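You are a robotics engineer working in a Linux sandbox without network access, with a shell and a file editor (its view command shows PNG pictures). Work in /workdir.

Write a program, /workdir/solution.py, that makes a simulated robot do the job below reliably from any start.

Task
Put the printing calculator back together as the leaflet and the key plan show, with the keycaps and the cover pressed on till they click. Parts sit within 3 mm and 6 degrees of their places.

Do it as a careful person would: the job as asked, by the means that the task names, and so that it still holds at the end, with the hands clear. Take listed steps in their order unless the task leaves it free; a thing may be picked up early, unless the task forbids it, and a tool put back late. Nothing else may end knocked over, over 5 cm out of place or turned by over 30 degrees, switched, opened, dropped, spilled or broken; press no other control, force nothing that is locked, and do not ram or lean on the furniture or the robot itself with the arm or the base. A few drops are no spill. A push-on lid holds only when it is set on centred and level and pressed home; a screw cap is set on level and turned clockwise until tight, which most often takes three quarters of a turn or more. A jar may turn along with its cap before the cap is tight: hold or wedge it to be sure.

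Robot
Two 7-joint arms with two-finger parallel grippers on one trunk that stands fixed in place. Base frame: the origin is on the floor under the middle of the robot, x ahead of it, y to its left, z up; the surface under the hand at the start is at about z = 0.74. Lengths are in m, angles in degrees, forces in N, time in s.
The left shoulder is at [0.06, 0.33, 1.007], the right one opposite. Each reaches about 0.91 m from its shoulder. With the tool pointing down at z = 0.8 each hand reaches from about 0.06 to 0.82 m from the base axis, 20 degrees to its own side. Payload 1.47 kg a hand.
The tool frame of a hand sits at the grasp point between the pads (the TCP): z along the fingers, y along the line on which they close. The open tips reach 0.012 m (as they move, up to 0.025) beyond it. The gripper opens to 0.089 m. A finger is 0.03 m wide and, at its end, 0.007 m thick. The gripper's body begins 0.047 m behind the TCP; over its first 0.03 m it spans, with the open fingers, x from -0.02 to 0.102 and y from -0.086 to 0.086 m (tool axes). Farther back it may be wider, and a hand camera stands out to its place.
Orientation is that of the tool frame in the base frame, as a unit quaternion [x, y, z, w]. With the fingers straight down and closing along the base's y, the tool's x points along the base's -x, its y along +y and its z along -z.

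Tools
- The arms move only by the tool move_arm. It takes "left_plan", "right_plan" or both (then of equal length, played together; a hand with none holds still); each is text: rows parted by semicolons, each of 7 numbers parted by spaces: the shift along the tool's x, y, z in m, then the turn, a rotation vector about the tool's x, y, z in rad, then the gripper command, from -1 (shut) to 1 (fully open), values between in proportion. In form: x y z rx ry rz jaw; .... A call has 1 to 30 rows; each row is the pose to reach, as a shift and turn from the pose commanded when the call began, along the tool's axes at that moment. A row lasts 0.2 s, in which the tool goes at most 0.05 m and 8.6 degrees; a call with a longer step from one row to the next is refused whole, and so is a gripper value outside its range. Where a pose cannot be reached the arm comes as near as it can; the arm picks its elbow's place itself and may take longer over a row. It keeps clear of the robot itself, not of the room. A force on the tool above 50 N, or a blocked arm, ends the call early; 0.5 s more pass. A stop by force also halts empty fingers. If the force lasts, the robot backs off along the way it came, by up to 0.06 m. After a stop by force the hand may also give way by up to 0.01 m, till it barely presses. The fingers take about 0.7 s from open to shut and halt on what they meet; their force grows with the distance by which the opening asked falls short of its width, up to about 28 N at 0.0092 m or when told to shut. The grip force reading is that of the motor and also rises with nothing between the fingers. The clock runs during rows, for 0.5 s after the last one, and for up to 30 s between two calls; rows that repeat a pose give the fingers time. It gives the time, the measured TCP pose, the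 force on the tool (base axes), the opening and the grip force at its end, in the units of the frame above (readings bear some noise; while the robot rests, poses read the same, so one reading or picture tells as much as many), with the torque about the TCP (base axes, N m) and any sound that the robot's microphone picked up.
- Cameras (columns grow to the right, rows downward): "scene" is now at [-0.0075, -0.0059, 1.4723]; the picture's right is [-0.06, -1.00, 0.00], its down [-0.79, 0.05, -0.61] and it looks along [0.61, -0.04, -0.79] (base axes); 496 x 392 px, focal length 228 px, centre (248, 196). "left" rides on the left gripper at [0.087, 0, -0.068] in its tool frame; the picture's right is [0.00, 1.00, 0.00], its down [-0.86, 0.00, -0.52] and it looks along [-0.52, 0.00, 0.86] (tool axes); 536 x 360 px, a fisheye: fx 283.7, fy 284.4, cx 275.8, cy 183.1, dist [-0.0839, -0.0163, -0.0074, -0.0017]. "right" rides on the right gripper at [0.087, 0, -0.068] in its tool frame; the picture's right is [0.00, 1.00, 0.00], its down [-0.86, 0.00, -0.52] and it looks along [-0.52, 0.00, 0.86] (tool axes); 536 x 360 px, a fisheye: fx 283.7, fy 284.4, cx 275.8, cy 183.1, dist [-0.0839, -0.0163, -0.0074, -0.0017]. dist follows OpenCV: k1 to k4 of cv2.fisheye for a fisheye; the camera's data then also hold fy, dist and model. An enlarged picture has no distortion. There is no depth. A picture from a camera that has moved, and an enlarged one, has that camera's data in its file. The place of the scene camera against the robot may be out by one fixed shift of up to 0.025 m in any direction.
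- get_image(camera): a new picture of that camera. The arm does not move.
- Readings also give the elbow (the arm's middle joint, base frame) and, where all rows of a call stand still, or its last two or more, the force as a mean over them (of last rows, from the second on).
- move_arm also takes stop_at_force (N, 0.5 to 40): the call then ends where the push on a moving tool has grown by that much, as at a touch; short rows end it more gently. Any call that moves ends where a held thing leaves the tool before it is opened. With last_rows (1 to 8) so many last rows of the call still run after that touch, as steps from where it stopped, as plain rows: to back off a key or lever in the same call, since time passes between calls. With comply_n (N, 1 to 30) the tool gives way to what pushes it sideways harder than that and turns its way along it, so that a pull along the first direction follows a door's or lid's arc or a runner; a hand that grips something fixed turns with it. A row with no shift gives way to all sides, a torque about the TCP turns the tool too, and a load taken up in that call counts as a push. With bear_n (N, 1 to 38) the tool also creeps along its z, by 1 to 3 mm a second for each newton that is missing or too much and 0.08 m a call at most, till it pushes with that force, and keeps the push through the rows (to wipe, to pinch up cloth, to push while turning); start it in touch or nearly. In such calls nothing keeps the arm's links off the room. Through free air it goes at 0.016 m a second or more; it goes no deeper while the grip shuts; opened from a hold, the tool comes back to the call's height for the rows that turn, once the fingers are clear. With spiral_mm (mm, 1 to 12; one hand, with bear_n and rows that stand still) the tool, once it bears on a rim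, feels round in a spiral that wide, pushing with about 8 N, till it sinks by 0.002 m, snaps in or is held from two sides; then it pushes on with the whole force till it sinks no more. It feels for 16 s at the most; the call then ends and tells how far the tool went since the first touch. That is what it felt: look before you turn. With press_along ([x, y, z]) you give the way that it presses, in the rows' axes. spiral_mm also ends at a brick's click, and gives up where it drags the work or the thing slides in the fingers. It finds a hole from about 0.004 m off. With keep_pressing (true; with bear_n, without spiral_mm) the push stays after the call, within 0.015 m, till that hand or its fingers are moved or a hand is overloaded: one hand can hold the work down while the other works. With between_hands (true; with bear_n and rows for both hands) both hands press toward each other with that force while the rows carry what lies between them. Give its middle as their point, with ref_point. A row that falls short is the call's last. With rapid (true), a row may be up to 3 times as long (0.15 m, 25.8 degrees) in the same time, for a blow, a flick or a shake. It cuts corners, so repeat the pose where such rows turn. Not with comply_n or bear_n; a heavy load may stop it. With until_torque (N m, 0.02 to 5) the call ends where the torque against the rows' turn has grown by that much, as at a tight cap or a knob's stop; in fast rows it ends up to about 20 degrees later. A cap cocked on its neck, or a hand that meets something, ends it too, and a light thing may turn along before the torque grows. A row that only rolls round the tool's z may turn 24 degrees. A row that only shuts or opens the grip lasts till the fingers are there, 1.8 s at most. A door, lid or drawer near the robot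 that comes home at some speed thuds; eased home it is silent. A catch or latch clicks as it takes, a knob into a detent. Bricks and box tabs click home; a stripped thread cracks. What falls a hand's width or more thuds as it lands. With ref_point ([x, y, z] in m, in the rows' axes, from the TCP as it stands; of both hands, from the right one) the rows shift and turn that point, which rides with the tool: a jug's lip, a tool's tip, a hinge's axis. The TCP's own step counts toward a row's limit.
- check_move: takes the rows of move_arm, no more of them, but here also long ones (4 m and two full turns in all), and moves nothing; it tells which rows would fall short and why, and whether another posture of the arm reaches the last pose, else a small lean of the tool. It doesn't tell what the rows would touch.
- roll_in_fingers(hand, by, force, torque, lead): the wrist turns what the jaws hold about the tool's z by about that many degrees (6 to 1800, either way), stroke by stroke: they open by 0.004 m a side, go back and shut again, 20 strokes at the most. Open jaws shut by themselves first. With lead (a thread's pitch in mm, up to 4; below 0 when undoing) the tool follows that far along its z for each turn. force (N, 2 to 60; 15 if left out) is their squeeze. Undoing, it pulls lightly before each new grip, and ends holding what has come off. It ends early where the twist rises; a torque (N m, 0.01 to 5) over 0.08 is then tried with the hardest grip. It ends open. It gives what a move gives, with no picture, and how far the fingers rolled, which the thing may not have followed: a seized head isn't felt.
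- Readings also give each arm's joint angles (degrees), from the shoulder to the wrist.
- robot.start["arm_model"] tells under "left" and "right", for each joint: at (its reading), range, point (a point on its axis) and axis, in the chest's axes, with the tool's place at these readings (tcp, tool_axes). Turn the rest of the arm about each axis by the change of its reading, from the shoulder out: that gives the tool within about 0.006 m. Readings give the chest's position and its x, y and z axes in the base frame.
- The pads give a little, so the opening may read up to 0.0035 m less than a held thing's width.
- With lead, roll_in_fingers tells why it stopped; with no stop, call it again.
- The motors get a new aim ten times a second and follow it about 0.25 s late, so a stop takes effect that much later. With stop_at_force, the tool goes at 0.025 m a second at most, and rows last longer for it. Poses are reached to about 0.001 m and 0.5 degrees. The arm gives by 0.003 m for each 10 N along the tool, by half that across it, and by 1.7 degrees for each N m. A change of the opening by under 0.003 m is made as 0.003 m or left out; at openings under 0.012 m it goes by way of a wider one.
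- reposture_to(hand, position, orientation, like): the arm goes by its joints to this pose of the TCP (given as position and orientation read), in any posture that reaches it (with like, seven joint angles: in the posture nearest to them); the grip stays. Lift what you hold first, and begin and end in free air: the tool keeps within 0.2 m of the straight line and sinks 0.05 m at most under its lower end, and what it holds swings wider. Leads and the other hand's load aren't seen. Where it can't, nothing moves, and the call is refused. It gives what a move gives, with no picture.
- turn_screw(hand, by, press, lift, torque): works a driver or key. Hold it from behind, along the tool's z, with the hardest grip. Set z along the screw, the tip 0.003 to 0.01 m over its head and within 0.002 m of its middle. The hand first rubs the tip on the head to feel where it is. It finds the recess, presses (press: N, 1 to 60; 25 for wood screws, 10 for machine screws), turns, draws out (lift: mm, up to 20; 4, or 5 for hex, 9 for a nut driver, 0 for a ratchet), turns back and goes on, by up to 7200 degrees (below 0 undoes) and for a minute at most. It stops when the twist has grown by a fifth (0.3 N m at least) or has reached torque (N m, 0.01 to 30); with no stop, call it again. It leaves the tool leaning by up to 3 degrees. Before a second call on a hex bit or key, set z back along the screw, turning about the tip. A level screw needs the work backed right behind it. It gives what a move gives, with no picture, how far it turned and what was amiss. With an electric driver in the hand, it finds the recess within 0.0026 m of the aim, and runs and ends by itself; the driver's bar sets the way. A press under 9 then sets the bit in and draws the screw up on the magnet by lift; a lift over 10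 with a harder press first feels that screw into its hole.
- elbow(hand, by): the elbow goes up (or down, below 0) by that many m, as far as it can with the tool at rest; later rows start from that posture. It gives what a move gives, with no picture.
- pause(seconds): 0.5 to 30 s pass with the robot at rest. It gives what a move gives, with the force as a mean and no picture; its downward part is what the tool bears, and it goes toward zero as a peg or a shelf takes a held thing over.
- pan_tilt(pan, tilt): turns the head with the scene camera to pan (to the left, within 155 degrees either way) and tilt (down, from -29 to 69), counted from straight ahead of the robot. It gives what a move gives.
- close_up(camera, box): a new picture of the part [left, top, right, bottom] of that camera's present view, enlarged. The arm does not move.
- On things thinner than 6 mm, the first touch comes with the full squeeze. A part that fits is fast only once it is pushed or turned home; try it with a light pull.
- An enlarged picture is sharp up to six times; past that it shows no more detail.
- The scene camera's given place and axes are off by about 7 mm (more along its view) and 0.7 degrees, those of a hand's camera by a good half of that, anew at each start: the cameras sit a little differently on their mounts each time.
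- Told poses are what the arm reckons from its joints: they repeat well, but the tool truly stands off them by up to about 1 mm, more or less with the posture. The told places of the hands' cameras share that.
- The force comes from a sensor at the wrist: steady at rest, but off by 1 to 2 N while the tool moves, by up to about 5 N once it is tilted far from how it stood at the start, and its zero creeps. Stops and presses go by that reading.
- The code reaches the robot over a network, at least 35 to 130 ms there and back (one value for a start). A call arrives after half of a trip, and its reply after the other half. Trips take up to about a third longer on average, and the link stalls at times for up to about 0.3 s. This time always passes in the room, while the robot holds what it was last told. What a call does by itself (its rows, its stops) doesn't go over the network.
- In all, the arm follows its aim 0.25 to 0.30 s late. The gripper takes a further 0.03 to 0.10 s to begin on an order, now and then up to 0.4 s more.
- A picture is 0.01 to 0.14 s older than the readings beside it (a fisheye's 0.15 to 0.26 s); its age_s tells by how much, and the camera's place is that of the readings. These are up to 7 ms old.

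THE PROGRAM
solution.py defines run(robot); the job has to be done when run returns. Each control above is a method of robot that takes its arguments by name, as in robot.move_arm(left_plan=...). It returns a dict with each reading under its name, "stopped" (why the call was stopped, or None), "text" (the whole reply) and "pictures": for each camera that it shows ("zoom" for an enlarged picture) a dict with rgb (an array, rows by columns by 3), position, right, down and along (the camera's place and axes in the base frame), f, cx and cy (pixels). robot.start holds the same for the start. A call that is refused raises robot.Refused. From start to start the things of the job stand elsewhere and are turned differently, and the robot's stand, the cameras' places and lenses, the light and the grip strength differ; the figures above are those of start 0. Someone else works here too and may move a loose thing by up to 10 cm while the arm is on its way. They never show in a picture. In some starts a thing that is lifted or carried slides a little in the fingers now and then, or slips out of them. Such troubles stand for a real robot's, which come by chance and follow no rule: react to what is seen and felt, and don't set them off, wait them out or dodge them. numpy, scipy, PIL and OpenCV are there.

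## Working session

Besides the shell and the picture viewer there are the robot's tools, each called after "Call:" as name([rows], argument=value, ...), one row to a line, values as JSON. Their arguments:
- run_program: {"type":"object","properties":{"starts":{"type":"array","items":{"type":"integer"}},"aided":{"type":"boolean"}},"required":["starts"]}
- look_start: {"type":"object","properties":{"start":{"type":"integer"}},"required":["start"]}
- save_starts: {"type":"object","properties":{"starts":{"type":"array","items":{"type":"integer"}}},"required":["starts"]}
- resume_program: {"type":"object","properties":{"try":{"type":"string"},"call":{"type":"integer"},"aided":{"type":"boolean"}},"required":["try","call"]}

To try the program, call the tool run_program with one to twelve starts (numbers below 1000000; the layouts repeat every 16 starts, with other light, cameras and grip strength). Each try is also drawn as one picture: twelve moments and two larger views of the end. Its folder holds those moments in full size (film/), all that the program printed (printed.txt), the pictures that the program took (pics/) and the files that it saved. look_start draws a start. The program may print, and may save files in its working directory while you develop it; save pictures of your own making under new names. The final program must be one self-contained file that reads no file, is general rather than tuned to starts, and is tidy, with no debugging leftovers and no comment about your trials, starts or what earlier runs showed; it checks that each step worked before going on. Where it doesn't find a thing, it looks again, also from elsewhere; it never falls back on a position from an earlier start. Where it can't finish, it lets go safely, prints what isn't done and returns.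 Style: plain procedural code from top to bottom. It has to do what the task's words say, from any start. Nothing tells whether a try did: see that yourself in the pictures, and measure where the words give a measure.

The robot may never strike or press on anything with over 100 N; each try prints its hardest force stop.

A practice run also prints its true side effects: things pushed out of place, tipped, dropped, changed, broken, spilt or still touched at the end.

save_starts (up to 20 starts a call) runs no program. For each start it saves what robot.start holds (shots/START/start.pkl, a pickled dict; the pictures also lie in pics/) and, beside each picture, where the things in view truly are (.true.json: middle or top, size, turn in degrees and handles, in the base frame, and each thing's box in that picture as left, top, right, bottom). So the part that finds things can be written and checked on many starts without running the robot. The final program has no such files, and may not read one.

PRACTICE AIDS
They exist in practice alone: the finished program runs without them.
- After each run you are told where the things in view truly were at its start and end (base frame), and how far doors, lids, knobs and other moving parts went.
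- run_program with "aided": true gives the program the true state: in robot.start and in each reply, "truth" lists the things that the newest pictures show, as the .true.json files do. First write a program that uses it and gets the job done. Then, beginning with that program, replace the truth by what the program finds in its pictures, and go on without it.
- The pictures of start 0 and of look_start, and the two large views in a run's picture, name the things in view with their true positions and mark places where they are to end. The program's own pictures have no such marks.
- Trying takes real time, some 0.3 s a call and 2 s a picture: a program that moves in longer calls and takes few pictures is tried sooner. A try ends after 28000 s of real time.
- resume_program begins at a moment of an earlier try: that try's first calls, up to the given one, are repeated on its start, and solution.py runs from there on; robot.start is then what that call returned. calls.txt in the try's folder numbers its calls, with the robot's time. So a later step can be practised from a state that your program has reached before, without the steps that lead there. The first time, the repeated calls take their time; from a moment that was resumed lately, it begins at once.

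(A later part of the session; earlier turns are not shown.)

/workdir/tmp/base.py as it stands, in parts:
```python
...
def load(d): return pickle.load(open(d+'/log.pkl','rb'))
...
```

```bash
cd /workdir && cat tmp/base.py tmp/u5.py tmp/m.py && ls runs/013_start14 | head -30 && sed -n 1,140p runs/013_start14/out.txt | cut -c1-220
```

```text
import pickle,glob,os,sys,time
os.chdir('/workdir')
for f in sorted(glob.glob('src/[a-w]_*.py')): exec(compile(open(f).read(),f,'exec'))
np.set_printoptions(precision=2,suppress=True,linewidth=180)
def six(T): return np.round(untwist(T),2)
SETS=sorted(glob.glob('runs/01[12]_start*'),key=lambda s:int(s.split('start')[1]))
def load(d): return pickle.load(open(d+'/log.pkl','rb'))
def montage(ims,cols,name='tmp/a.png'):
    H=max(i.shape[0] for i in ims); W=max(i.shape[1] for i in ims); m=np.zeros((H*-(-len(ims)//cols),W*cols,3),np.uint8)
    for k,im in enumerate(ims):
        if im.ndim==2: im=np.dstack([im]*3)
        r,c=divmod(k,cols); m[r*H:r*H+im.shape[0],c*W:c*W+im.shape[1]]=np.clip(im,0,255)
    cv2.imwrite(name,m[...,::-1])
DEBUG=[None]
def P(*a): print(*a)
def snap(t): pass
def draw(k=-1,sc=1,crop=None):
    view,pose,points,at,miss,weight,H=DEBUG[k]
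    im=cv2.resize(np.clip(255*(view.image/255)**0.7,0,255).astype(np.uint8),None,fx=sc,fy=sc,interpolation=cv2.INTER_CUBIC)
    sp=pixels(view,points,pose)
    for a,e,w in zip(sp,miss,weight): cv2.circle(im,tuple((a*sc*16-8).astype(int)),10,(0,255,0) if abs(e)<1.2 and w>0 else (255,0,0) if w>0 else (0,120,255),-1,16,4)
    if crop:
        c=(sp.mean(0)*sc).astype(int); im=cv2.getRectSubPix(im,(crop,crop),(float(c[0]),float(c[1])))
    return im
def truth_of(d):
    import json
    n=int(d.split('start')[1])%16; T={}
    for c in ['scene','left','right']:
        for t in json.load(open(f'shots/{n}/pics/000_{c}.true.json'))['things']: T[tuple(t['centre'])]=t
    return list(T.values())
NAME={'number keycap':'cap','printing calculator':'calculator','platen roller':'platen','ink cartridge':'cartridge','tally roll':'roll','printer cover':'cover'}
exec(open('/workdir/tmp/base.py').read())
ims=[]; JOBS={}
for d in SETS:
    L=load(d); tiles=[view_of(x,np.eye(4)) for t,x in L if t=='tile']
    t0=time.time(); job=SimpleNamespace(fitted=[],loose={},calculator=np.eye(4),rest=None,map=None); del DEBUG[1:]
    map_table(job,tiles); top=job.map; t1=time.time()
    leads=leads_in(top,top.islands,('cover','roll','cartridge','platen','cap'))
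    print(d,round(t1-t0,1),round(time.time()-t1,1),len(leads),[round(float(x[2]),2) for x in DEBUG[1:] if len(x)==3],flush=True)
    im=np.clip(255*(top.image/255)**0.7,0,255).astype(np.uint8).copy(); im[top.to_boards==0]//=2; im[top.to_edge==0]//=3
    for T,b in rest_blocks(job)+calculator_blocks(job)[:5]+[(T,box(kind_of(n).size)) for n,T in leads]:
        cv2.polylines(im,[cv2.convexHull(pixels(top,b,T).astype(np.int32))],True,(0,255,0),1)
    ims.append(np.rot90(im))
montage([cv2.resize(np.ascontiguousarray(i),None,fx=.5,fy=.5,interpolation=cv2.INTER_AREA) for i in ims],3,'tmp/a.png')
import sys,cv2,numpy as np
# usage: m.py out cols scale files...
out=sys.argv[1]; cols=int(sys.argv[2]); sc=float(sys.argv[3])
ims=[cv2.imread(f) for f in sys.argv[4:]]
H=max(i.shape[0] for i in ims); W=max(i.shape[1] for i in ims)
rows=(len(ims)+cols-1)//cols
m=np.zeros((int(H*sc)*rows,int(W*sc)*cols,3),np.uint8)
for k,(im,f) in enumerate(zip(ims,sys.argv[4:])):
    im=cv2.resize(im,(int(im.shape[1]*sc),int(im.shape[0]*sc)),interpolation=cv2.INTER_CUBIC if sc>1 else cv2.INTER_AREA)
    cv2.putText(im,f.split('/')[-1][:-4],(3,14),0,0.5,(0,255,255),1)
    r,c=divmod(k,cols); m[r*int(H*sc):r*int(H*sc)+im.shape[0],c*int(W*sc):c*int(W*sc)+im.shape[1]]=im
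cv2.imwrite(out,m)
calls.txt
f001_locate_cartridge.jpg
f002_locate_platen.jpg
f003_locate_dot.jpg
f004_locate_roll.jpg
f005_locate_cover.jpg
f006_locate_3.jpg
f007_locate_2.jpg
f008_locate_6.jpg
f009_locate_1.jpg
f010_locate_7.jpg
f011_locate_0.jpg
f012_locate_4.jpg
f013_locate_9.jpg
f014_locate_dot.jpg
f015_locate_8.jpg
f016_locate_00.jpg
f017_locate_5.jpg
f018_locate_platen.jpg
f019_held_platen.jpg
f020_calc.jpg
f021_held_platen.jpg
f022_calc.jpg
f023_calc.jpg
f024_seated_platen.jpg
f025_locate_cartridge.jpg
f026_held_cartridge.jpg
f027_calc.jpg
f028_held_cartridge.jpg
f029_calc.jpg
   calculator found 0.9202733485193622
   calculator found 0.9626307922272048
   calculator found 0.9405204460966543
   calculator found 0.7864476386036962
   calculator found 0.8008565310492506
   calculator found 0.8229665071770335
calibrated left 27 5 [ -0.18   1.88  10.06   0.02   0.1   -0.13 582.04 -58.65 -94.46  -0.03] 1.118147766813877 [0.39 0.21 0.45 0.32 0.27 0.44]
   calculator found 0.9521276595744681
   calculator found 0.9458128078817734
   calculator found 0.8236914600550964
   calculator found 0.9292237442922374
   calculator found 0.8736383442265795
calibrated right 27 5 [ -2.29  -3.15  -9.61  -0.08   0.03   0.32 581.14 -59.1  -94.19   0.02] 1.068087307122222 [0.25 0.31 0.45 0.44 0.22 0.2 ]
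   calculator found 0.9504716981132075
scene mount [ 8.95  8.55 -9.28 -0.03 -0.06  0.05]
   calculator found 0.9429223744292238
survey: kept [] leads [('cover', array([ 715., -386.])), ('roll', array([ 715., -212.])), ('cartridge', array([ 433., -204.])), ('platen', array([ 584., -292.])), ('cap', array([680., 343.])), ('cap', array([640., 196.])
   located cartridge score 1.00 share 0.99 likeness 1.00 [ 435.01 -205.4   750.98   -0.     -0.01    1.46] off [ 2.01 -0.9  -0.12] False
   located platen score 0.95 share 0.74 likeness 1.00 [ 580.41 -289.57  751.18   -0.      0.02   25.93] off [-3.59  2.43  3.18] True
   located . score 0.60 share 0.49 likeness 0.20 [ 687.71 -203.94  747.5     0.     -0.     12.45] off [11.71 15.56  0.  ] False
   located roll score 1.03 share 1.00 likeness 1.00 [ 711.18 -215.22  764.77    0.     -0.03   13.07] off [-3.82 -2.72  0.77] False
   located cover score 0.80 share 0.98 likeness 1.00 [ 715.49 -382.92  755.44   -0.04    0.06 -139.92] off [0.49 3.08 1.14] False
   located 3 score 1.02 share 1.00 likeness 0.99 [596.48  66.79 747.79   0.     0.    24.34] off [ 1.48 -0.21  0.29] False
   located 2 score 1.02 share 0.95 likeness 0.99 [597.58 130.86 747.78   0.01   0.03 174.84] off [ 2.58 -0.64  0.28] False
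   located 6 score 1.03 share 1.00 likeness 0.99 [ 522.62  130.48  747.84   -0.      0.   -160.11] off [2.62 0.48 0.34] False
   located 1 score 1.04 share 1.00 likeness 0.99 [478.17  85.85 747.73   0.01  -0.04  36.69] off [1.67 0.85 0.23] False
   located 7 score 1.00 share 0.90 likeness 0.99 [464.55 161.04 747.75  -0.05   0.04 167.87] off [1.55 1.04 0.25] False
   located 0 score 1.02 share 0.99 likeness 0.99 [518.08 261.75 747.91   0.     0.    74.35] off [ 2.58 -0.25  0.41] False
   located 4 score 1.04 share 1.00 likeness 0.99 [565.64 280.28 747.96  -0.03   0.07 -33.31] off [2.14 0.28 0.46] False
   located 9 score 1.03 share 0.98 likeness 0.99 [ 611.96  245.36  747.97   -0.      0.   -145.02] off [ 1.96 -0.14  0.47] False
   located . score 1.04 share 1.00 likeness 0.99 [642.   196.67 748.01   0.04   0.07  11.65] off [2.   0.67 0.51] False
   located 8 score 1.01 share 1.00 likeness 0.99 [ 700.92  217.65  747.86   -0.01    0.   -168.79] off [0.92 0.65 0.36] False
   located 00 score 1.03 share 0.99 likeness 0.99 [ 682.67  342.78  747.9    -0.      0.   -103.69] off [ 2.17 -0.22  0.4 ] False
   located 5 score 1.01 share 1.00 likeness 0.99 [ 461.16  311.37  747.66    0.03    0.01 -147.31] off [ 1.16 -0.13  0.16] False
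loose {'cartridge': [435.0, -205.4, 751.0, 1], 'platen': [580.4, -289.6, 751.2, 26], 'roll': [711.2, -215.2, 764.8, 13], 'cover': [715.5, -382.9, 755.4, -140], '3': [596.5, 66.8, 747.8, 24], '2': [597.6, 130.9, 747.8, 17
===== platen 179.7
   plan right cost 4.5 [-16.02   0.    24.46 179.32  -0.    15.69] (392.7211333030235, 24.351908822224143) (521.9030378523335, 62.366515094463495)
   located platen score 1.00 share 0.77 likeness 1.00 [ 578.51 -290.49  750.27    0.94   -3.7    25.96] off [-1.9  -0.92 -0.91] True
   down short 0.3 r t 190.7 err [-0.   -0.66  0.28] 0.24 F [0.3, 0.0, 0.2] gap 0.024   
   shut r t 191.9 err [-0.3  -0.46 -0.02] 0.28 F [0.2, 0.1, 0.0] gap 0.0159   
   held platen share 0.73 change [ 0.19  0.19  0.77 -0.   -0.51  0.26]
   calc share 0.81 change [-0.09  0.25  0.12 -0.06  0.01  0.01]
   above r t 200.4 err [-0.42 -0.1  -0.65] 0.29 F [0.0, 0.5, -0.1] gap 0.0159   
   held platen share 0.77 change [-0.42  0.14 -0.44 -0.    0.32 -0.02]
   calc share 0.81 change [ 0.18  0.02 -0.01  0.01 -0.02 -0.01]
   above r t 202.2 err [-0.47 -0.52 -0.49] 0.31 F [0.4, 0.2, -0.3] gap 0.0159   
   from r t 203.4 err [-0.47 -0.52 -0.49] 0.31 F [0.3, 0.4, -0.2] gap 0.0159   
   trial [0. 0. 0.] short 1.0 r t 206.3 err [ 0.15 -0.3   1.01] 0.42 F [0.4, 0.4, 2.5] gap 0.0159   
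   calc share 0.85 change [-0.15 -0.2  -0.16 -0.03  0.01 -0.01]
   seated platen share 0.71 [-0.19 -0.1  -1.   -0.   -0.23 -0.5 ]
   sits True
===== cartridge 210.2
   plan right cost 0.5 [   0.   -0.   25. -180.    0.    0.] (319.53725019135163, -16.920578117311575) (518.6454956384612, 63.47400777612072)
   located cartridge score 0.43 share 0.99 likeness 1.00 [ 433.38 -205.83  750.8     0.02   -0.02    1.72] off [-1.63 -0.42 -0.18] False
   down short -0.2 r t 220.7 err [-0.17 -0.27 -0.2 ] 0.25 F [0.7, 0.2, 0.1] gap 0.0375   
   shut r t 221.9 err [-0.17 -0.27  0.  ] 0.25 F [0.3, 0.2, 0.5] gap 0.03   
   held cartridge share 0.94 change [-1.8  -0.03 -1.34 -0.12 -0.32 -0.22]
   calc share 0.83 change [-0.02  0.28  0.21 -0.01  0.03 -0.  ]
   above r t 232.8 err [-0.56 -0.13 -0.59] 0.35 F [1.0, 0.2, -0.3] gap 0.03   
   held cartridge share 0.95 change [ 0.25  0.05  0.58  0.21 -0.46 -0.44]
   calc share 0.78 change [ 0.09 -0.1   0.04 -0.    0.01 -0.03]
   above r t 234.5 err [-0.07 -0.38 -0.63] 0.11 F [0.5, 0.2, -0.1] gap 0.03   
   from r t 235.8 err [-0.17 -0.38 -0.53] 0.11 F [0.6, 0.2, -0.3] gap 0.03   
   trial [0. 0. 0.] short 5.8 r t 237.7 err [0. 0. 0.] 0.00 F [0.5, 0.1, 0.1] gap 0.03 STOP  
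   from r t 240.2 err [-0.11  0.82  0.27] 0.17 F [0.5, 0.5, -0.3] gap 0.03   
   trial [0.9 0.  0. ] short 6.5 r t 242.1 err [0. 0. 0.] 0.00 F [0.7, 0.4, 0.2] gap 0.03 STOP  
   from r t 244.6 err [-1.42 -0.27  0.27] 0.17 F [0.5, 0.5, -0.3] gap 0.03   
   trial [0.45 0.78 0.  ] short -0.2 r t 246.9 err [-0.5  -0.57 -0.23] 0.17 F [0.6, 0.3, -0.3] gap 0.03   
   calc share 0.81 change [-0.08  0.08 -0.35  0.   -0.01 -0.  ]
   seated cartridge share 0.60 [-0.51 -0.35  0.42  0.04 -0.35 -0.06]
   sits True
===== cover 250.8
   plan right cost 1.3 [ -0.     0.    29.26   0.   180.     0.  ] (582.3692526581266, 44.712261883474746) (540.3697237516695, 59.78148914844957)
   located cover score 0.58 share 0.99 likeness 1.00 [ 714.87 -383.2   755.07   -0.06    0.   -140.02] off [-0.62 -0.28 -0.37] False
   down short -0.4 r t 259.4 err [-1.89 -1.   -0.42] 0.25 F [0.4, 0.3, 0.0] gap 0.064   
   shut r t 261.2 err [-1.89 -1.1  -0.22] 0.25 F [0.7, 0.5, -0.1] gap 0.0559   
   held cover share 0.94 change [-0.77 -0.73  0.84 -0.14  0.43  0.07]
   calc share 0.76 change [ 0.06  0.04  0.36 -0.01  0.02  0.01]
   above r t 269.5 err [-0.51 -0.32  0.12] 0.36 F [0.5, 0.0, -0.7] gap 0.0559   
   held cover share 0.93 change [ 0.27  0.1  -0.47  0.09 -0.21  0.01]
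   calc share 0.72 change [ 0.16  0.05 -0.13  0.01 -0.03  0.  ]
   above r t 271.2 err [-0.18 -0.17  0.08] 0.31 F [0.8, 0.3, -0.7] gap 0.0559   
   from r t 272.5 err [-0.18 -0.17  0.18] 0.31 F [0.5, 0.1, -0.7] gap 0.0559   
   trial [0. 0. 0.] short 2.3 r t 274.5 err [0.23 0.24 2.28] 0.30 F [0.5, 0.2, 3.3] gap 0.0559   
   press 24 at 0.6 r t 283.7 err [0. 0. 0.] 0.00 F [0.2, -0.2, 0.7] gap 0.0 STOP  snap
   clicked True
   calc share 0.66 change [-0.1  -0.21  0.03 -0.01  0.01 -0.01]
   seated cover share 0.87 [-0.07 -0.24  1.24 -0.22  0.13 -0.01]
   sits True
===== roll 286.6
   plan right cost 0.5 [  -0.     -0.     18.77 -127.28  127.28    0.  ] (585.5208109167932, -86.92492329845345) (605.6165037023579, -29.321395250399092)
   located roll score 0.93 share 0.97 likeness 1.00 [ 711.04 -215.53  764.5    -0.      0.01   13.05] off [-0.14 -0.3  -0.27] False
   down short -0.6 r t 300.0 err [-1.04 -0.48 -0.57] 0.19 F [0.8, 0.0, 0.0] gap 0.0648   
   shut r t 301.8 err [-0.94 -0.48 -0.17] 0.19 F [0.6, 0.4, -0.3] gap 0.0567   
   held roll share 0.78 change [-1.41  0.91  0.27  0.   -0.12 -0.07]
   calc share 0.58 change [-0.08  0.38 -0.1   0.03 -0.01  0.06]
   above r t 310.9 err [-1.27 -0.22 -0.15] 0.06 F [0.9, 0.3, -0.9] gap 0.0567   
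   held roll share 0.61 change [-0.36 -0.01 -0.35 -0.    0.11 -0.23]
   calc share 0.66 change [ 0.02 -0.27  0.06  0.02 -0.03  0.04]
   above r t 312.7 err [-0.57 -0.38 -0.57] 0.30 F [0.6, 0.5, -0.9] gap 0.0567   
   from r t 313.9 err [-0.57 -0.48 -0.47] 0.30 F [0.7, 0.3, -0.8] gap 0.0567   
   trial [0. 0. 0.] short 0.1 r t 317.2 err [-0.85 -0.25  0.13] 0.31 F [0.5, -0.3, 0.4] gap 0.0567   
   calc share 0.64 change [-0.01  0.02  0.4   0.06 -0.03 -0.06]
   seated roll share 1.00 [ 0.14 -0.91  0.26  0.    0.14 -0.06]
   sits True
===== 7 321.1
   plan left cost 1.1 [  0.     0.    22.58 127.28 127.28  -0.  ] (362.38188574414784, -79.47081964798086) (527.4468858756934, 29.02993194646219)
   located 7 score 1.02 share 0.96 likeness 0.96 [464.44 160.37 748.38   0.04   0.03 167.91] off [-0.11 -0.67  0.63] False
   down short 0.7 l t 340.4 err [-0.85 -0.68  0.74] 0.36 F [0.3, 0.4, 0.1] gap 0.0257   
   shut l t 341.6 err [-0.85 -0.68  0.74] 0.36 F [0.4, 0.3, -0.1] gap 0.0181   
   held 7 share 0.66 change [ 0.43  0.15 -0.16 -0.1  -0.01 -0.25]
   calc share 0.65 change [-0.17  0.91 -0.69 -0.   -0.02 -0.23]
   above l t 353.8 err [-1.47 -1.56  0.26] 0.45 F [0.3, 0.4, 0.2] gap 0.0181   
   held 7 share 0.61 change [ 0.54  0.69  0.83  0.4   0.12 -0.13]
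   calc share 0.59 change [ 0.09 -0.19  0.08  0.01 -0.01 -0.07]
   above l t 355.5 err [-0.55 -1.05  0.62] 0.56 F [0.2, 0.5, 0.1] gap 0.0181   
   from l t 356.8 err [-0.55 -1.05  0.52] 0.56 F [0.0, 0.4, 0.1] gap 0.0181   
   trial [0. 0. 0.] short 4.7 l t 358.3 err [0. 0. 0.] 0.00 F [-0.3, 0.1, 0.5] gap 0.0181 STOP  
   from l t 360.8 err [ 0.32 -0.35 -0.39] 0.22 F [0.0, 0.1, -0.2] gap 0.0181   
   trial [0.9 0.  0. ] short 0.2 l t 362.4 err [1.22 0.47 0.21] 0.31 F [2.0, 1.8, 0.5] gap 0.0181   
   press 24 at 1.7 l t 371.9 err [0. 0. 0.] 0.00 F [0.1, 0.3, 0.0] gap 0.0 STOP  snap
   clicked True
   calc share 0.66 change [ 0.27 -0.17 -0.34 -0.04  0.01 -0.  ]
   seated 7 share 0.95 [-0.08  0.91  2.15 -0.03 -0.15 -3.05]
   sits False
===== 8 374.8
   plan left cost 4.2 [  0.     0.    26.08 127.28 127.28  -0.  ] (574.8787919955088, -68.84662520677985) (541.9593672316553, 30.884157374558868)
   located 8 score 1.02 share 0.91 likeness 0.99 [ 701.08  216.92  748.08   -0.02   -0.03 -168.88] off [ 0.16 -0.74  0.21] False
   down short 0.7 l t 386.0 err [ 0.22 -0.23  0.74] 0.44 F [0.1, 0.3, 0.0] gap 0.0259   
   shut l t 387.3 err [ 0.32 -0.33  0.84] 0.44 F [0.0, 0.1, 0.2] gap 0.0181   
   held 8 share 0.73 change [ 0.25 -0.24  0.05 -0.05 -0.16 -0.79]
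   calc share 0.71 change [-0.38  0.01  0.02  0.02  0.    0.16]
   above l t 398.6 err [-1.03  0.54 -0.46] 0.38 F [0.1, 0.3, 0.0] gap 0.0181   
   held 8 share 0.73 change [ 0.07  0.95  0.65  0.38  0.03 -0.04]
   calc share 0.74 change [-0.04  0.13  0.19  0.02  0.    0.04]
   above l t 400.3 err [-1.34 -0.01 -0.79] 0.34 F [0.3, 0.4, 0.3] gap 0.0181   
   from l t 401.6 err [-1.34 -0.01 -0.69] 0.34 F [0.1, 0.3, 0.2] gap 0.0181   
   trial [0. 0. 0.] short 4.8 l t 403.2 err [0. 0. 0.] 0.00 F [0.0, 0.2, 0.5] gap 0.0181 STOP  
   from l t 405.7 err [ 0.12 -0.31  0.1 ] 0.34 F [0.2, 0.2, 0.2] gap 0.0181   
   trial [0.9 0.  0. ] short 1.3 l t 407.5 err [1.22 0.7  1.3 ] 0.44 F [3.6, -0.1, 0.4] gap 0.0181   
```

View /workdir/tmp/scenes0.png

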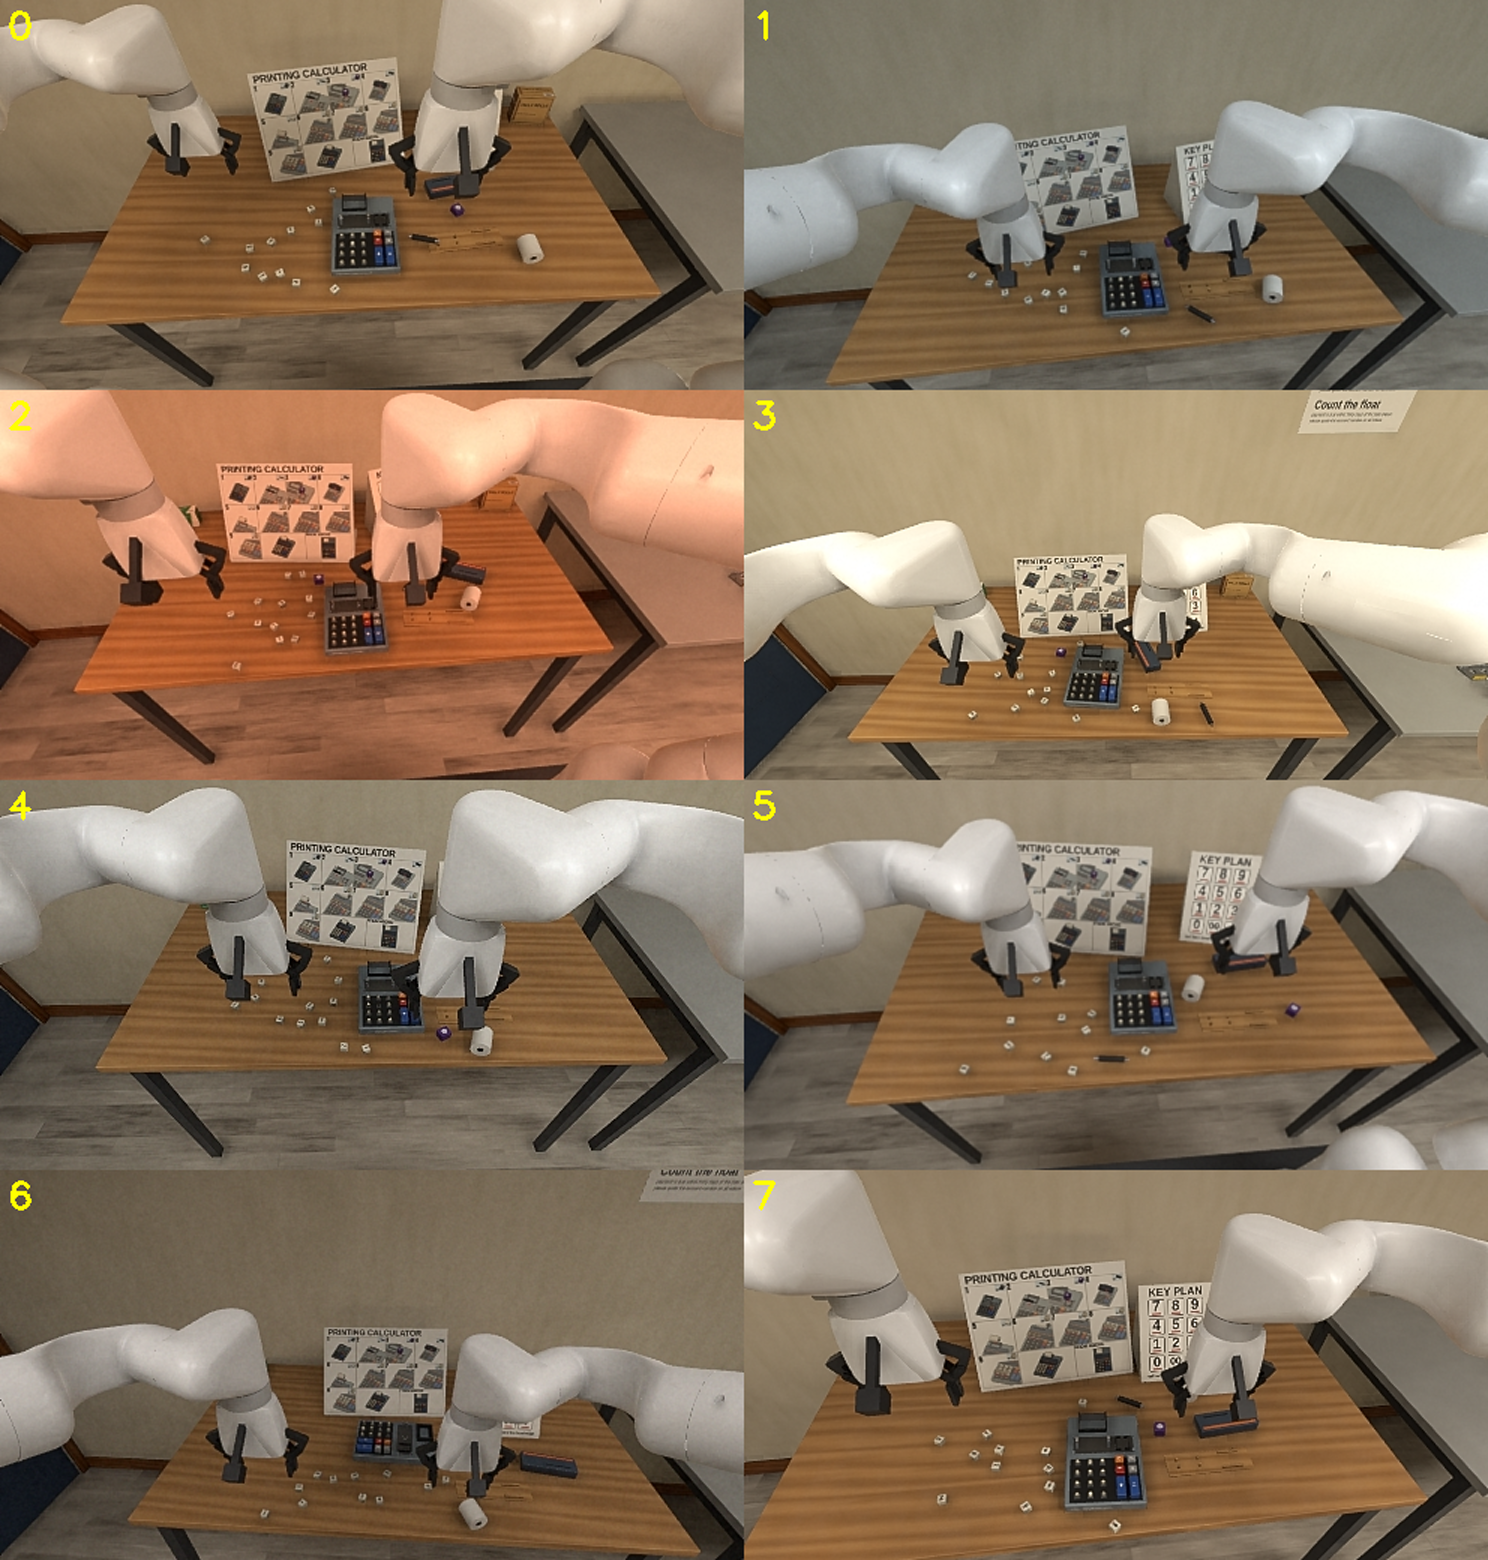

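View /workdir/tmp/scenes1.png

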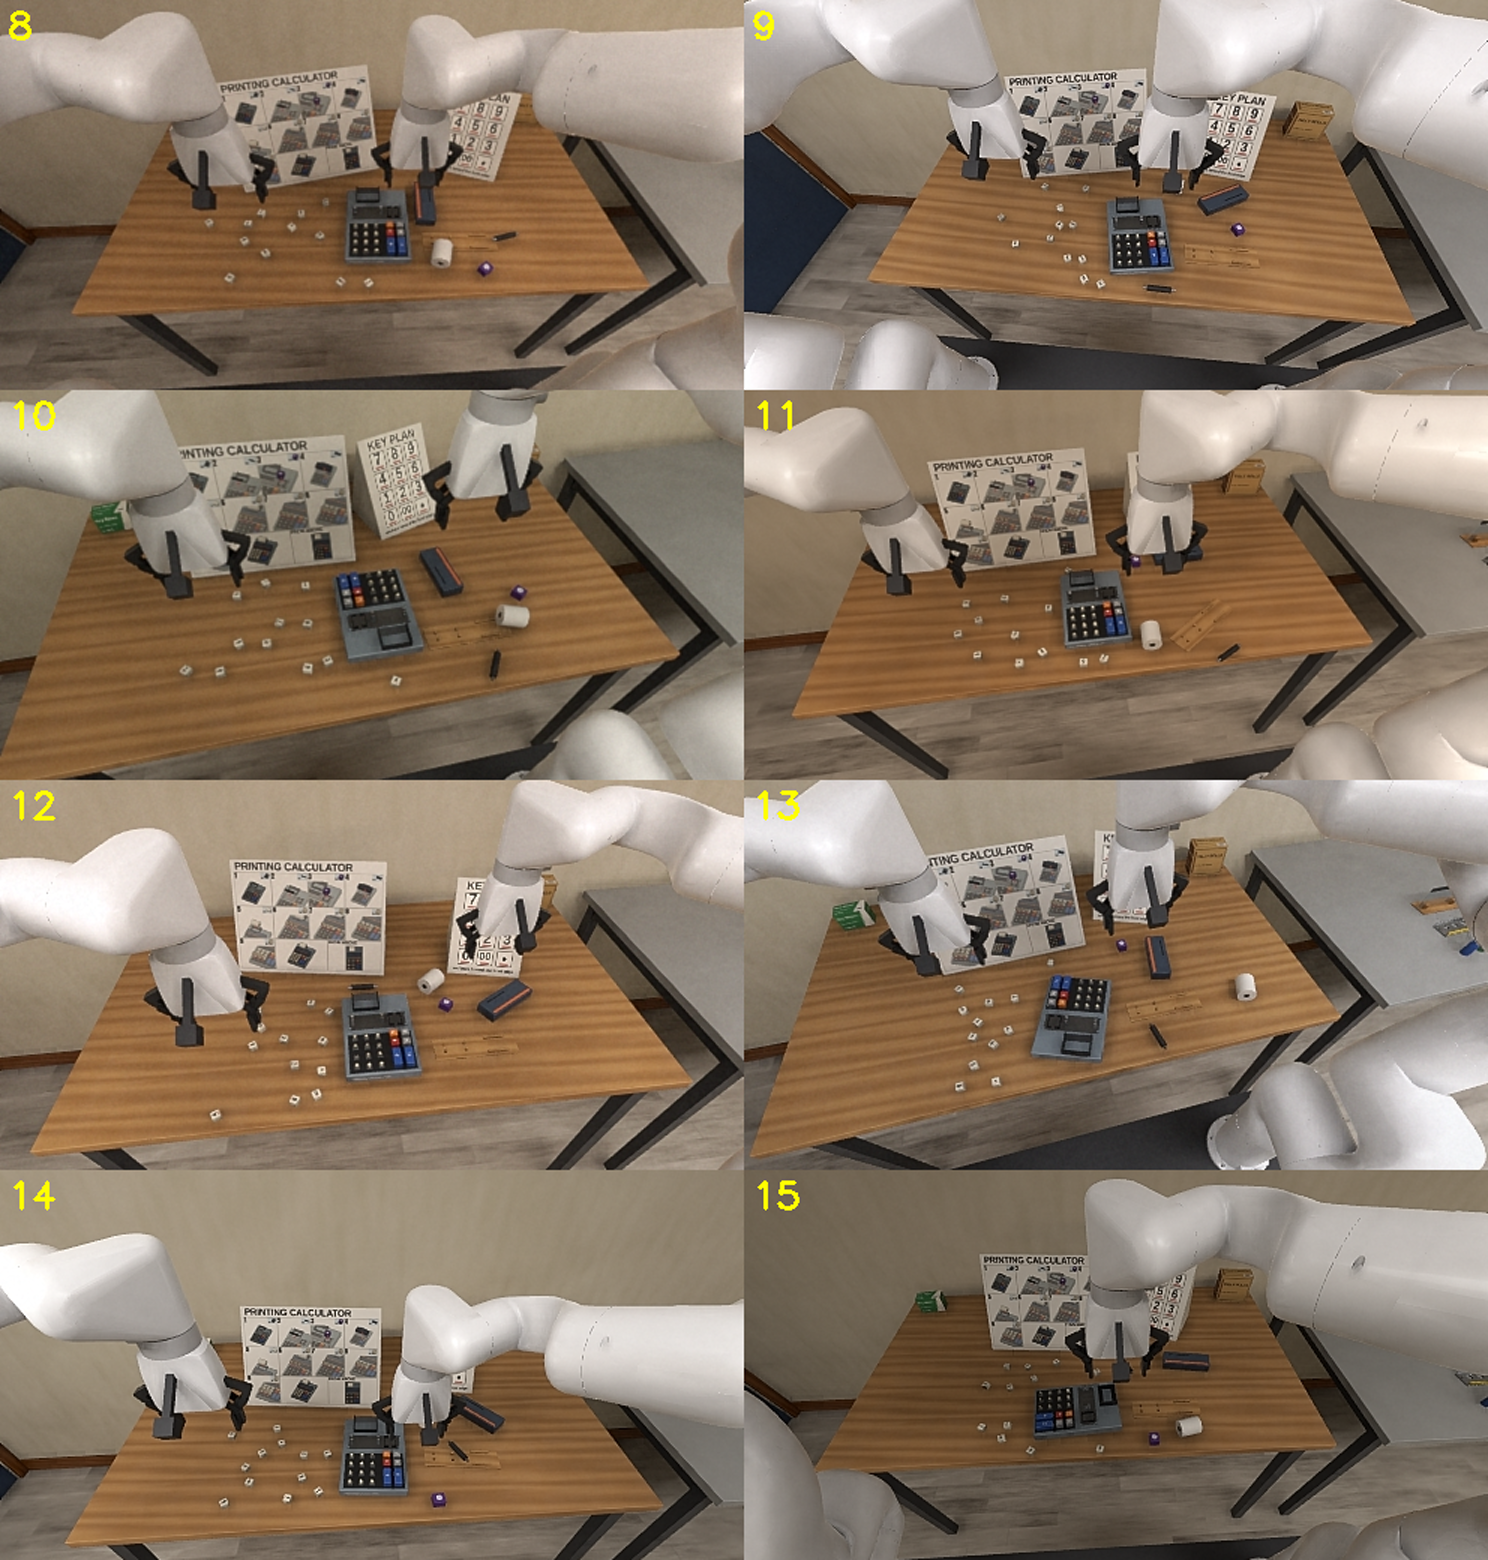

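```bash
cd /workdir && python - <<'E'
import json
for c in ['scene','left','right']:
    d=json.load(open(f'shots/6/pics/000_{c}.true.json')); print(c,[k for k in d], len(d['things']))
d=json.load(open('shots/6/pics/000_scene.true.json'))
for t in d['things']: print({k:v for k,v in t.items() if k not in('box',)})
E
cat runs/013_start7/out.txt | cut -c1-200 | tail -40; sed -n 140,400p runs/013_start14/out.txt | grep -E "=====|trial|seated|press|FAIL|plan" | cut -c1-170
```

```text
scene ['time_s', 'things'] 16
left ['time_s', 'things'] 16
right ['time_s', 'things'] 16
{'name': 'printing calculator', 'centre': [0.807, -0.027, 0.765], 'size': [0.17, 0.244, 0.051], 'yaw': 179.0, 'tilt': 0, 'foot_top_z': [0.74, 0.791]}
{'name': 'platen roller', 'centre': [0.75, -0.319, 0.748], 'size': [0.082, 0.016, 0.016], 'yaw': -136.0, 'tilt': 0, 'foot_top_z': [0.74, 0.756]}
{'name': 'ink cartridge', 'centre': [0.803, -0.21, 0.751], 'size': [0.026, 0.03, 0.022], 'yaw': -71.0, 'tilt': 0, 'foot_top_z': [0.74, 0.762]}
{'name': 'tally roll', 'centre': [0.544, -0.225, 0.764], 'size': [0.057, 0.048, 0.048], 'yaw': 20.0, 'tilt': 0, 'foot_top_z': [0.74, 0.788]}
{'name': 'number keycap', 'centre': [0.648, 0.143, 0.747], 'size': [0.018, 0.018, 0.015], 'yaw': 106.0, 'tilt': 0, 'foot_top_z': [0.74, 0.755]}
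{'name': 'number keycap', 'centre': [0.636, -0.121, 0.747], 'size': [0.018, 0.018, 0.015], 'yaw': 89.0, 'tilt': 0, 'foot_top_z': [0.74, 0.755]}
{'name': 'number keycap', 'centre': [0.611, 0.233, 0.747], 'size': [0.018, 0.018, 0.015], 'yaw': -1.0, 'tilt': 0, 'foot_top_z': [0.74, 0.755]}
{'name': 'number keycap', 'centre': [0.589, 0.056, 0.747], 'size': [0.018, 0.018, 0.015], 'yaw': -100.0, 'tilt': 0, 'foot_top_z': [0.74, 0.755]}
{'name': 'number keycap', 'centre': [0.773, 0.276, 0.747], 'size': [0.018, 0.018, 0.015], 'yaw': -112.0, 'tilt': 0, 'foot_top_z': [0.74, 0.755]}
{'name': 'number keycap', 'centre': [0.523, 0.299, 0.747], 'size': [0.018, 0.018, 0.015], 'yaw': 82.0, 'tilt': 0, 'foot_top_z': [0.74, 0.755]}
{'name': 'number keycap', 'centre': [0.56, 0.211, 0.747], 'size': [0.018, 0.018, 0.015], 'yaw': 145.0, 'tilt': 0, 'foot_top_z': [0.74, 0.755]}
{'name': 'number keycap', 'centre': [0.582, 0.01, 0.747], 'size': [0.018, 0.018, 0.015], 'yaw': -80.0, 'tilt': 0, 'foot_top_z': [0.74, 0.755]}
{'name': 'number keycap', 'centre': [0.665, -0.173, 0.747], 'size': [0.018, 0.018, 0.015], 'yaw': -99.0, 'tilt': 0, 'foot_top_z': [0.74, 0.755]}
{'name': 'number keycap', 'centre': [0.677, -0.007, 0.747], 'size': [0.018, 0.018, 0.015], 'yaw': 147.0, 'tilt': 0, 'foot_top_z': [0.74, 0.755]}
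{'name': 'number keycap', 'centre': [0.662, 0.083, 0.747], 'size': [0.018, 0.018, 0.015], 'yaw': -148.0, 'tilt': 0, 'foot_top_z': [0.74, 0.755]}
{'name': 'number keycap', 'centre': [0.661, 0.19, 0.747], 'size': [0.018, 0.018, 0.015], 'yaw': 159.0, 'tilt': 0, 'foot_top_z': [0.74, 0.755]}
   calc share 0.76 change [-0.51  0.89 -0.7   0.12 -0.09  0.02]
   above r t 200.9 err [ 0.18  0.93 -0.07] 0.19 F [0.1, 0.1, 0.3] gap 0.026   
   held cartridge share 0.51 change [ 1.11 -0.01  1.12  0.04 -0.46  0.09]
   calc share 0.72 change [-0.11 -0.19  0.43  0.01 -0.05 -0.  ]
   above r t 202.6 err [-0.13  0.26  0.64] 0.09 F [0.2, 0.2, 0.2] gap 0.026   
   from r t 203.8 err [-0.23  0.46  0.54] 0.09 F [0.3, 0.1, 0.3] gap 0.026   
   trial [0. 0. 0.] short 7.5 r t 205.4 err [0. 0. 0.] 0.00 F [-0.2, -0.4, 0.9] gap 0.026 STOP  
   from r t 207.9 err [ 0.23 -0.24  0.24] 0.09 F [0.1, 0.1, 0.4] gap 0.026   
   trial [0.9 0.  0. ] short 7.7 r t 209.6 err [0. 0. 0.] 0.00 F [0.0, 0.2, 1.0] gap 0.026 STOP  
   from r t 212.1 err [ 0.62 -0.94 -0.16] 0.22 F [0.3, 0.0, 0.3] gap 0.026   
   trial [0.45 0.78 0.  ] short 7.5 r t 213.6 err [0. 0. 0.] 0.00 F [0.4, 2.2, 0.4] gap 0.026 STOP  
   from r t 216.1 err [ 0.26 -1.24  0.14] 0.89 F [-0.1, 0.0, 0.2] gap 0.026   
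   trial [-0.45  0.78  0.  ] short 7.8 r t 217.5 err [0. 0. 0.] 0.00 F [-0.2, 0.3, 1.4] gap 0.026 STOP  
   from r t 220.0 err [-0.49 -1.04 -0.16] 0.43 F [0.1, 0.2, 0.1] gap 0.026   
   trial [-0.9  0.   0. ] short 7.3 r t 221.6 err [0. 0. 0.] 0.00 F [-0.1, 0.0, 0.7] gap 0.026 STOP  
   from r t 224.1 err [ 0.72 -0.34  0.24] 0.47 F [0.0, 0.0, 0.1] gap 0.026   
   trial [-0.45 -0.78  0.  ] short 7.5 r t 225.6 err [0. 0. 0.] 0.00 F [0.1, 0.0, 0.5] gap 0.026 STOP  
   from r t 228.1 err [-0.32  0.06 -0.06] 0.43 F [0.1, 0.1, 0.1] gap 0.026   
   trial [ 0.45 -0.78  0.  ] short 7.3 r t 229.6 err [0. 0. 0.] 0.00 F [0.1, 0.3, 0.6] gap 0.026 STOP  
   from r t 232.1 err [ 0.09 -0.54  0.14] 0.26 F [0.1, 0.1, 0.2] gap 0.026   
   trial [1.8 0.  0. ] short 9.2 r t 233.5 err [0. 0. 0.] 0.00 F [0.2, 0.0, 0.4] gap 0.026 STOP  
   from r t 235.9 err [ 0.11 -0.31 -0.47] 0.31 F [0.2, 0.2, 0.3] gap 0.026   
   trial [1.46 1.06 0.  ] short 9.3 r t 237.4 err [0. 0. 0.] 0.00 F [0.1, -0.1, 0.5] gap 0.026 STOP  
   from r t 239.8 err [ 0.2  -0.57 -0.67] 0.44 F [0.3, 0.0, 0.3] gap 0.026   
   trial [0.56 1.71 0.  ] short 7.3 r t 241.5 err [0. 0. 0.] 0.00 F [0.3, 0.3, 0.8] gap 0.026 STOP  
   from r t 244.0 err [-0.57 -0.88 -0.16] 0.34 F [0.1, 0.1, 0.2] gap 0.026   
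   trial [-0.56  1.71  0.  ] short 7.4 r t 245.5 err [0. 0. 0.] 0.00 F [-0.1, 0.0, 0.8] gap 0.026 STOP  
   from r t 248.0 err [-0.58 -0.42 -0.06] 0.47 F [0.2, 0.0, 0.0] gap 0.026   
   trial [-1.46  1.06  0.  ] short 7.5 r t 249.6 err [0. 0. 0.] 0.00 F [0.0, -0.2, 0.8] gap 0.026 STOP  
   from r t 252.1 err [-0.05  0.97 -0.16] 0.43 F [0.3, 0.0, -0.1] gap 0.026   
   trial [-1.8  0.   0. ] short 7.5 r t 253.6 err [0. 0. 0.] 0.00 F [-0.3, -0.2, 0.9] gap 0.026 STOP  
   from r t 256.1 err [0.33 0.04 0.14] 0.43 F [0.2, 0.1, 0.3] gap 0.026   
   trial [-1.46 -1.06  0.  ] short 7.4 r t 257.6 err [0. 0. 0.] 0.00 F [0.1, 0.1, 0.5] gap 0.026 STOP  
   from r t 260.1 err [-0.96 -0.11  0.04] 0.32 F [0.1, 0.1, 0.2] gap 0.026   
   trial [-0.56 -1.71  0.  ] short 7.5 r t 261.7 err [0. 0. 0.] 0.00 F [0.0, -0.1, 1.0] gap 0.026 STOP  
   from r t 264.2 err [-0.18  0.9  -0.36] 0.39 F [0.2, 0.0, 0.2] gap 0.026   
   trial [ 0.56 -1.71  0.  ] short 7.4 r t 265.7 err [0. 0. 0.] 0.00 F [0.2, 0.0, 0.7] gap 0.026 STOP  
   from r t 268.2 err [-0.58  0.64 -0.26] 0.14 F [0.1, 0.0, 0.2] gap 0.026   
   trial [ 1.46 -1.06  0.  ] short 7.2 r t 269.8 err [0. 0. 0.] 0.00 F [0.4, 2.6, 0.6] gap 0.026 STOP  
PUT FAILED
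   trial [0.9 0.  0. ] short 1.3 l t 407.5 err [1.22 0.7  1.3 ] 0.44 F [3.6, -0.1, 0.4] gap 0.0181   
   press 24 at 1.3 l t 416.8 err [0. 0. 0.] 0.00 F [0.3, 0.5, 0.7] gap 0.0 STOP  snap
   seated 8 share 0.92 [-0.09  0.62  2.86 -0.13  0.1   1.48]
===== 9 419.7
   plan left cost 4.2 [  0.     0.    26.08 127.28 127.28  -0.  ] (482.62634436659715, -46.29767246519378) (555.8092303919376, 33.0229275368611)
   trial [0. 0. 0.] short 0.2 l t 447.0 err [0.87 0.71 0.2 ] 0.57 F [2.8, 0.0, 0.5] gap 0.0181   
   press 24 at 1.3 l t 456.4 err [0. 0. 0.] 0.00 F [-0.5, 0.9, 1.4] gap 0.0 STOP  snap
   seated 9 share 0.94 [ 0.03  0.79  1.76 -0.19  0.21 -0.17]
===== 4 459.3
   plan left cost 1.2 [  0.     0.    26.08 127.28 127.28  -0.  ] (432.6658686566969, 62.29724964728259) (504.6935325162017, 30.02969131445446)
   trial [0. 0. 0.] short -0.0 l t 482.8 err [ 0.9  -0.03 -0.01] 0.27 F [3.0, 0.0, 0.5] gap 0.0181   
   press 24 at 1.3 l t 492.1 err [0. 0. 0.] 0.00 F [-0.4, 1.0, 1.8] gap 0.0 STOP  snap
   seated 4 share 0.99 [-0.26  0.96  2.23 -0.23 -0.16 -1.29]
===== 5 495.0
   plan left cost 4.1 [  0.     0.    26.08 127.28 127.28  -0.  ] (325.7774544615426, -54.643554075924584) (519.223506747077, 32.22081913057496)
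   trial [0. 0. 0.] short -1.2 l t 522.9 err [ 0.66  0.63 -1.19] 0.08 F [1.1, -1.0, -0.2] gap 0.0181   
   press 24 at 1.1 l t 531.9 err [0. 0. 0.] 0.00 F [-0.7, 1.2, 1.7] gap 0.0 STOP  snap
   seated 5 share 0.97 [-0.2   0.61  1.88 -0.25  0.01 -0.36]
===== 6 534.8
   plan left cost 4.2 [  0.     0.    26.08 127.28 127.28  -0.  ] (428.045651785028, -46.782404494326435) (534.1474237843361, 34.43506116955585)
   trial [0. 0. 0.] short -0.6 l t 561.9 err [ 0.58 -0.54 -0.59] 0.32 F [1.0, 1.0, -0.2] gap 0.0181   
   press 24 at 2.4 l t 570.9 err [0. 0. 0.] 0.00 F [-0.4, 0.7, 2.7] gap 0.0 STOP  
   press 32 at 1.2 l t 575.3 err [0. 0. 0.] 0.00 F [-0.3, 0.4, 2.8] gap 0.0 STOP  snap
   seated 6 share 0.97 [-0.06  0.63  1.72 -0.21  0.03  0.17]
===== 1 578.2
   plan right cost 1.7 [  0.     0.    26.08 127.28 127.28  -0.  ] (513.7537346380795, 81.84641338268408) (487.3206337545667, -41.09479686402172)
PICK FAILED
===== 2 603.0
   plan left cost 1.3 [  0.     0.    26.08 127.28 127.28  -0.  ] (497.4657946908441, -74.83842543179973) (496.2716777694405, 33.75291431531807)
   trial [0. 0. 0.] short 4.7 l t 640.1 err [0. 0. 0.] 0.00 F [0.3, 0.1, 0.8] gap 0.0181 STOP  
   trial [0.9 0.  0. ] short 3.6 l t 644.4 err [0. 0. 0.] 0.00 F [0.5, 0.1, 0.7] gap 0.0181 STOP  
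   trial [0.45 0.78 0.  ] short 0.3 l t 648.7 err [0.63 0.35 0.26] 0.28 F [0.5, 0.6, -0.4] gap 0.0181   
   press 24 at 1.4 l t 657.9 err [0. 0. 0.] 0.00 F [0.7, 0.1, 1.0] gap 0.0 STOP  snap
   seated 2 share 0.95 [-0.16  0.67  1.82 -0.21 -0.18 -0.07]
===== 3 660.8
   plan left cost 4.3 [   0.     -0.     26.08 -180.      0.      0.  ] (521.7632550077419, 50.47651890250277) (512.2560514214506, -53.95259925889764)
   trial [0. 0. 0.] short 0.2 l t 685.7 err [-0.07 -0.    0.23] 0.47 F [0.4, 0.2, 0.5] gap 0.0181   
   press 24 at 1.3 l t 695.1 err [0. 0. 0.] 0.00 F [0.0, 0.3, 0.6] gap 0.0 STOP  snap
   seated 3 share 1.00 [ 0.61 -0.    2.04 -0.16  0.05  1.11]
===== 0 698.0
   plan left cost 1.5 [   0.     -0.     26.08 -180.      0.      0.  ] (387.40386504897623, 82.8290491754351) (459.63698140760545, -56.90998223306909)
   trial [0. 0. 0.] short 0.2 l t 729.4 err [-0.3   0.15  0.17] 0.25 F [1.2, -1.3, 1.3] gap 0.0181   
   press 24 at 0.2 l t 738.8 err [0. 0. 0.] 0.00 F [0.0, 1.1, 2.8] gap 0.0 STOP  snap
   seated 0 share 0.98 [ 0.59 -0.02  0.53  0.01 -0.31 -0.09]
===== 00 741.7
   plan left cost 4.0 [  0.     0.    26.08 127.28 127.28  -0.  ] (546.9983578943758, -14.86739175542951) (476.75103909644764, 35.515950248539994)
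PICK FAILED
===== . 747.3
   plan left cost 1.9 [  0.     0.    26.08 127.28 127.28  -0.  ] (521.6464232638497, 114.56435185636053) (492.7487188216159, 37.74374284359453)
   trial [0. 0. 0.] short 1.4 l t 776.7 err [ 0.24 -1.59  1.41] 0.19 F [-1.3, 0.6, 3.5] gap 0.0181   
   press 24 at 0.5 l t 786.0 err [0. 0. 0.] 0.00 F [-0.4, 0.6, 2.6] gap 0.0 STOP  snap
   seated . share 0.89 [ 0.04  0.73  2.11  0.09 -0.1   1.74]
```

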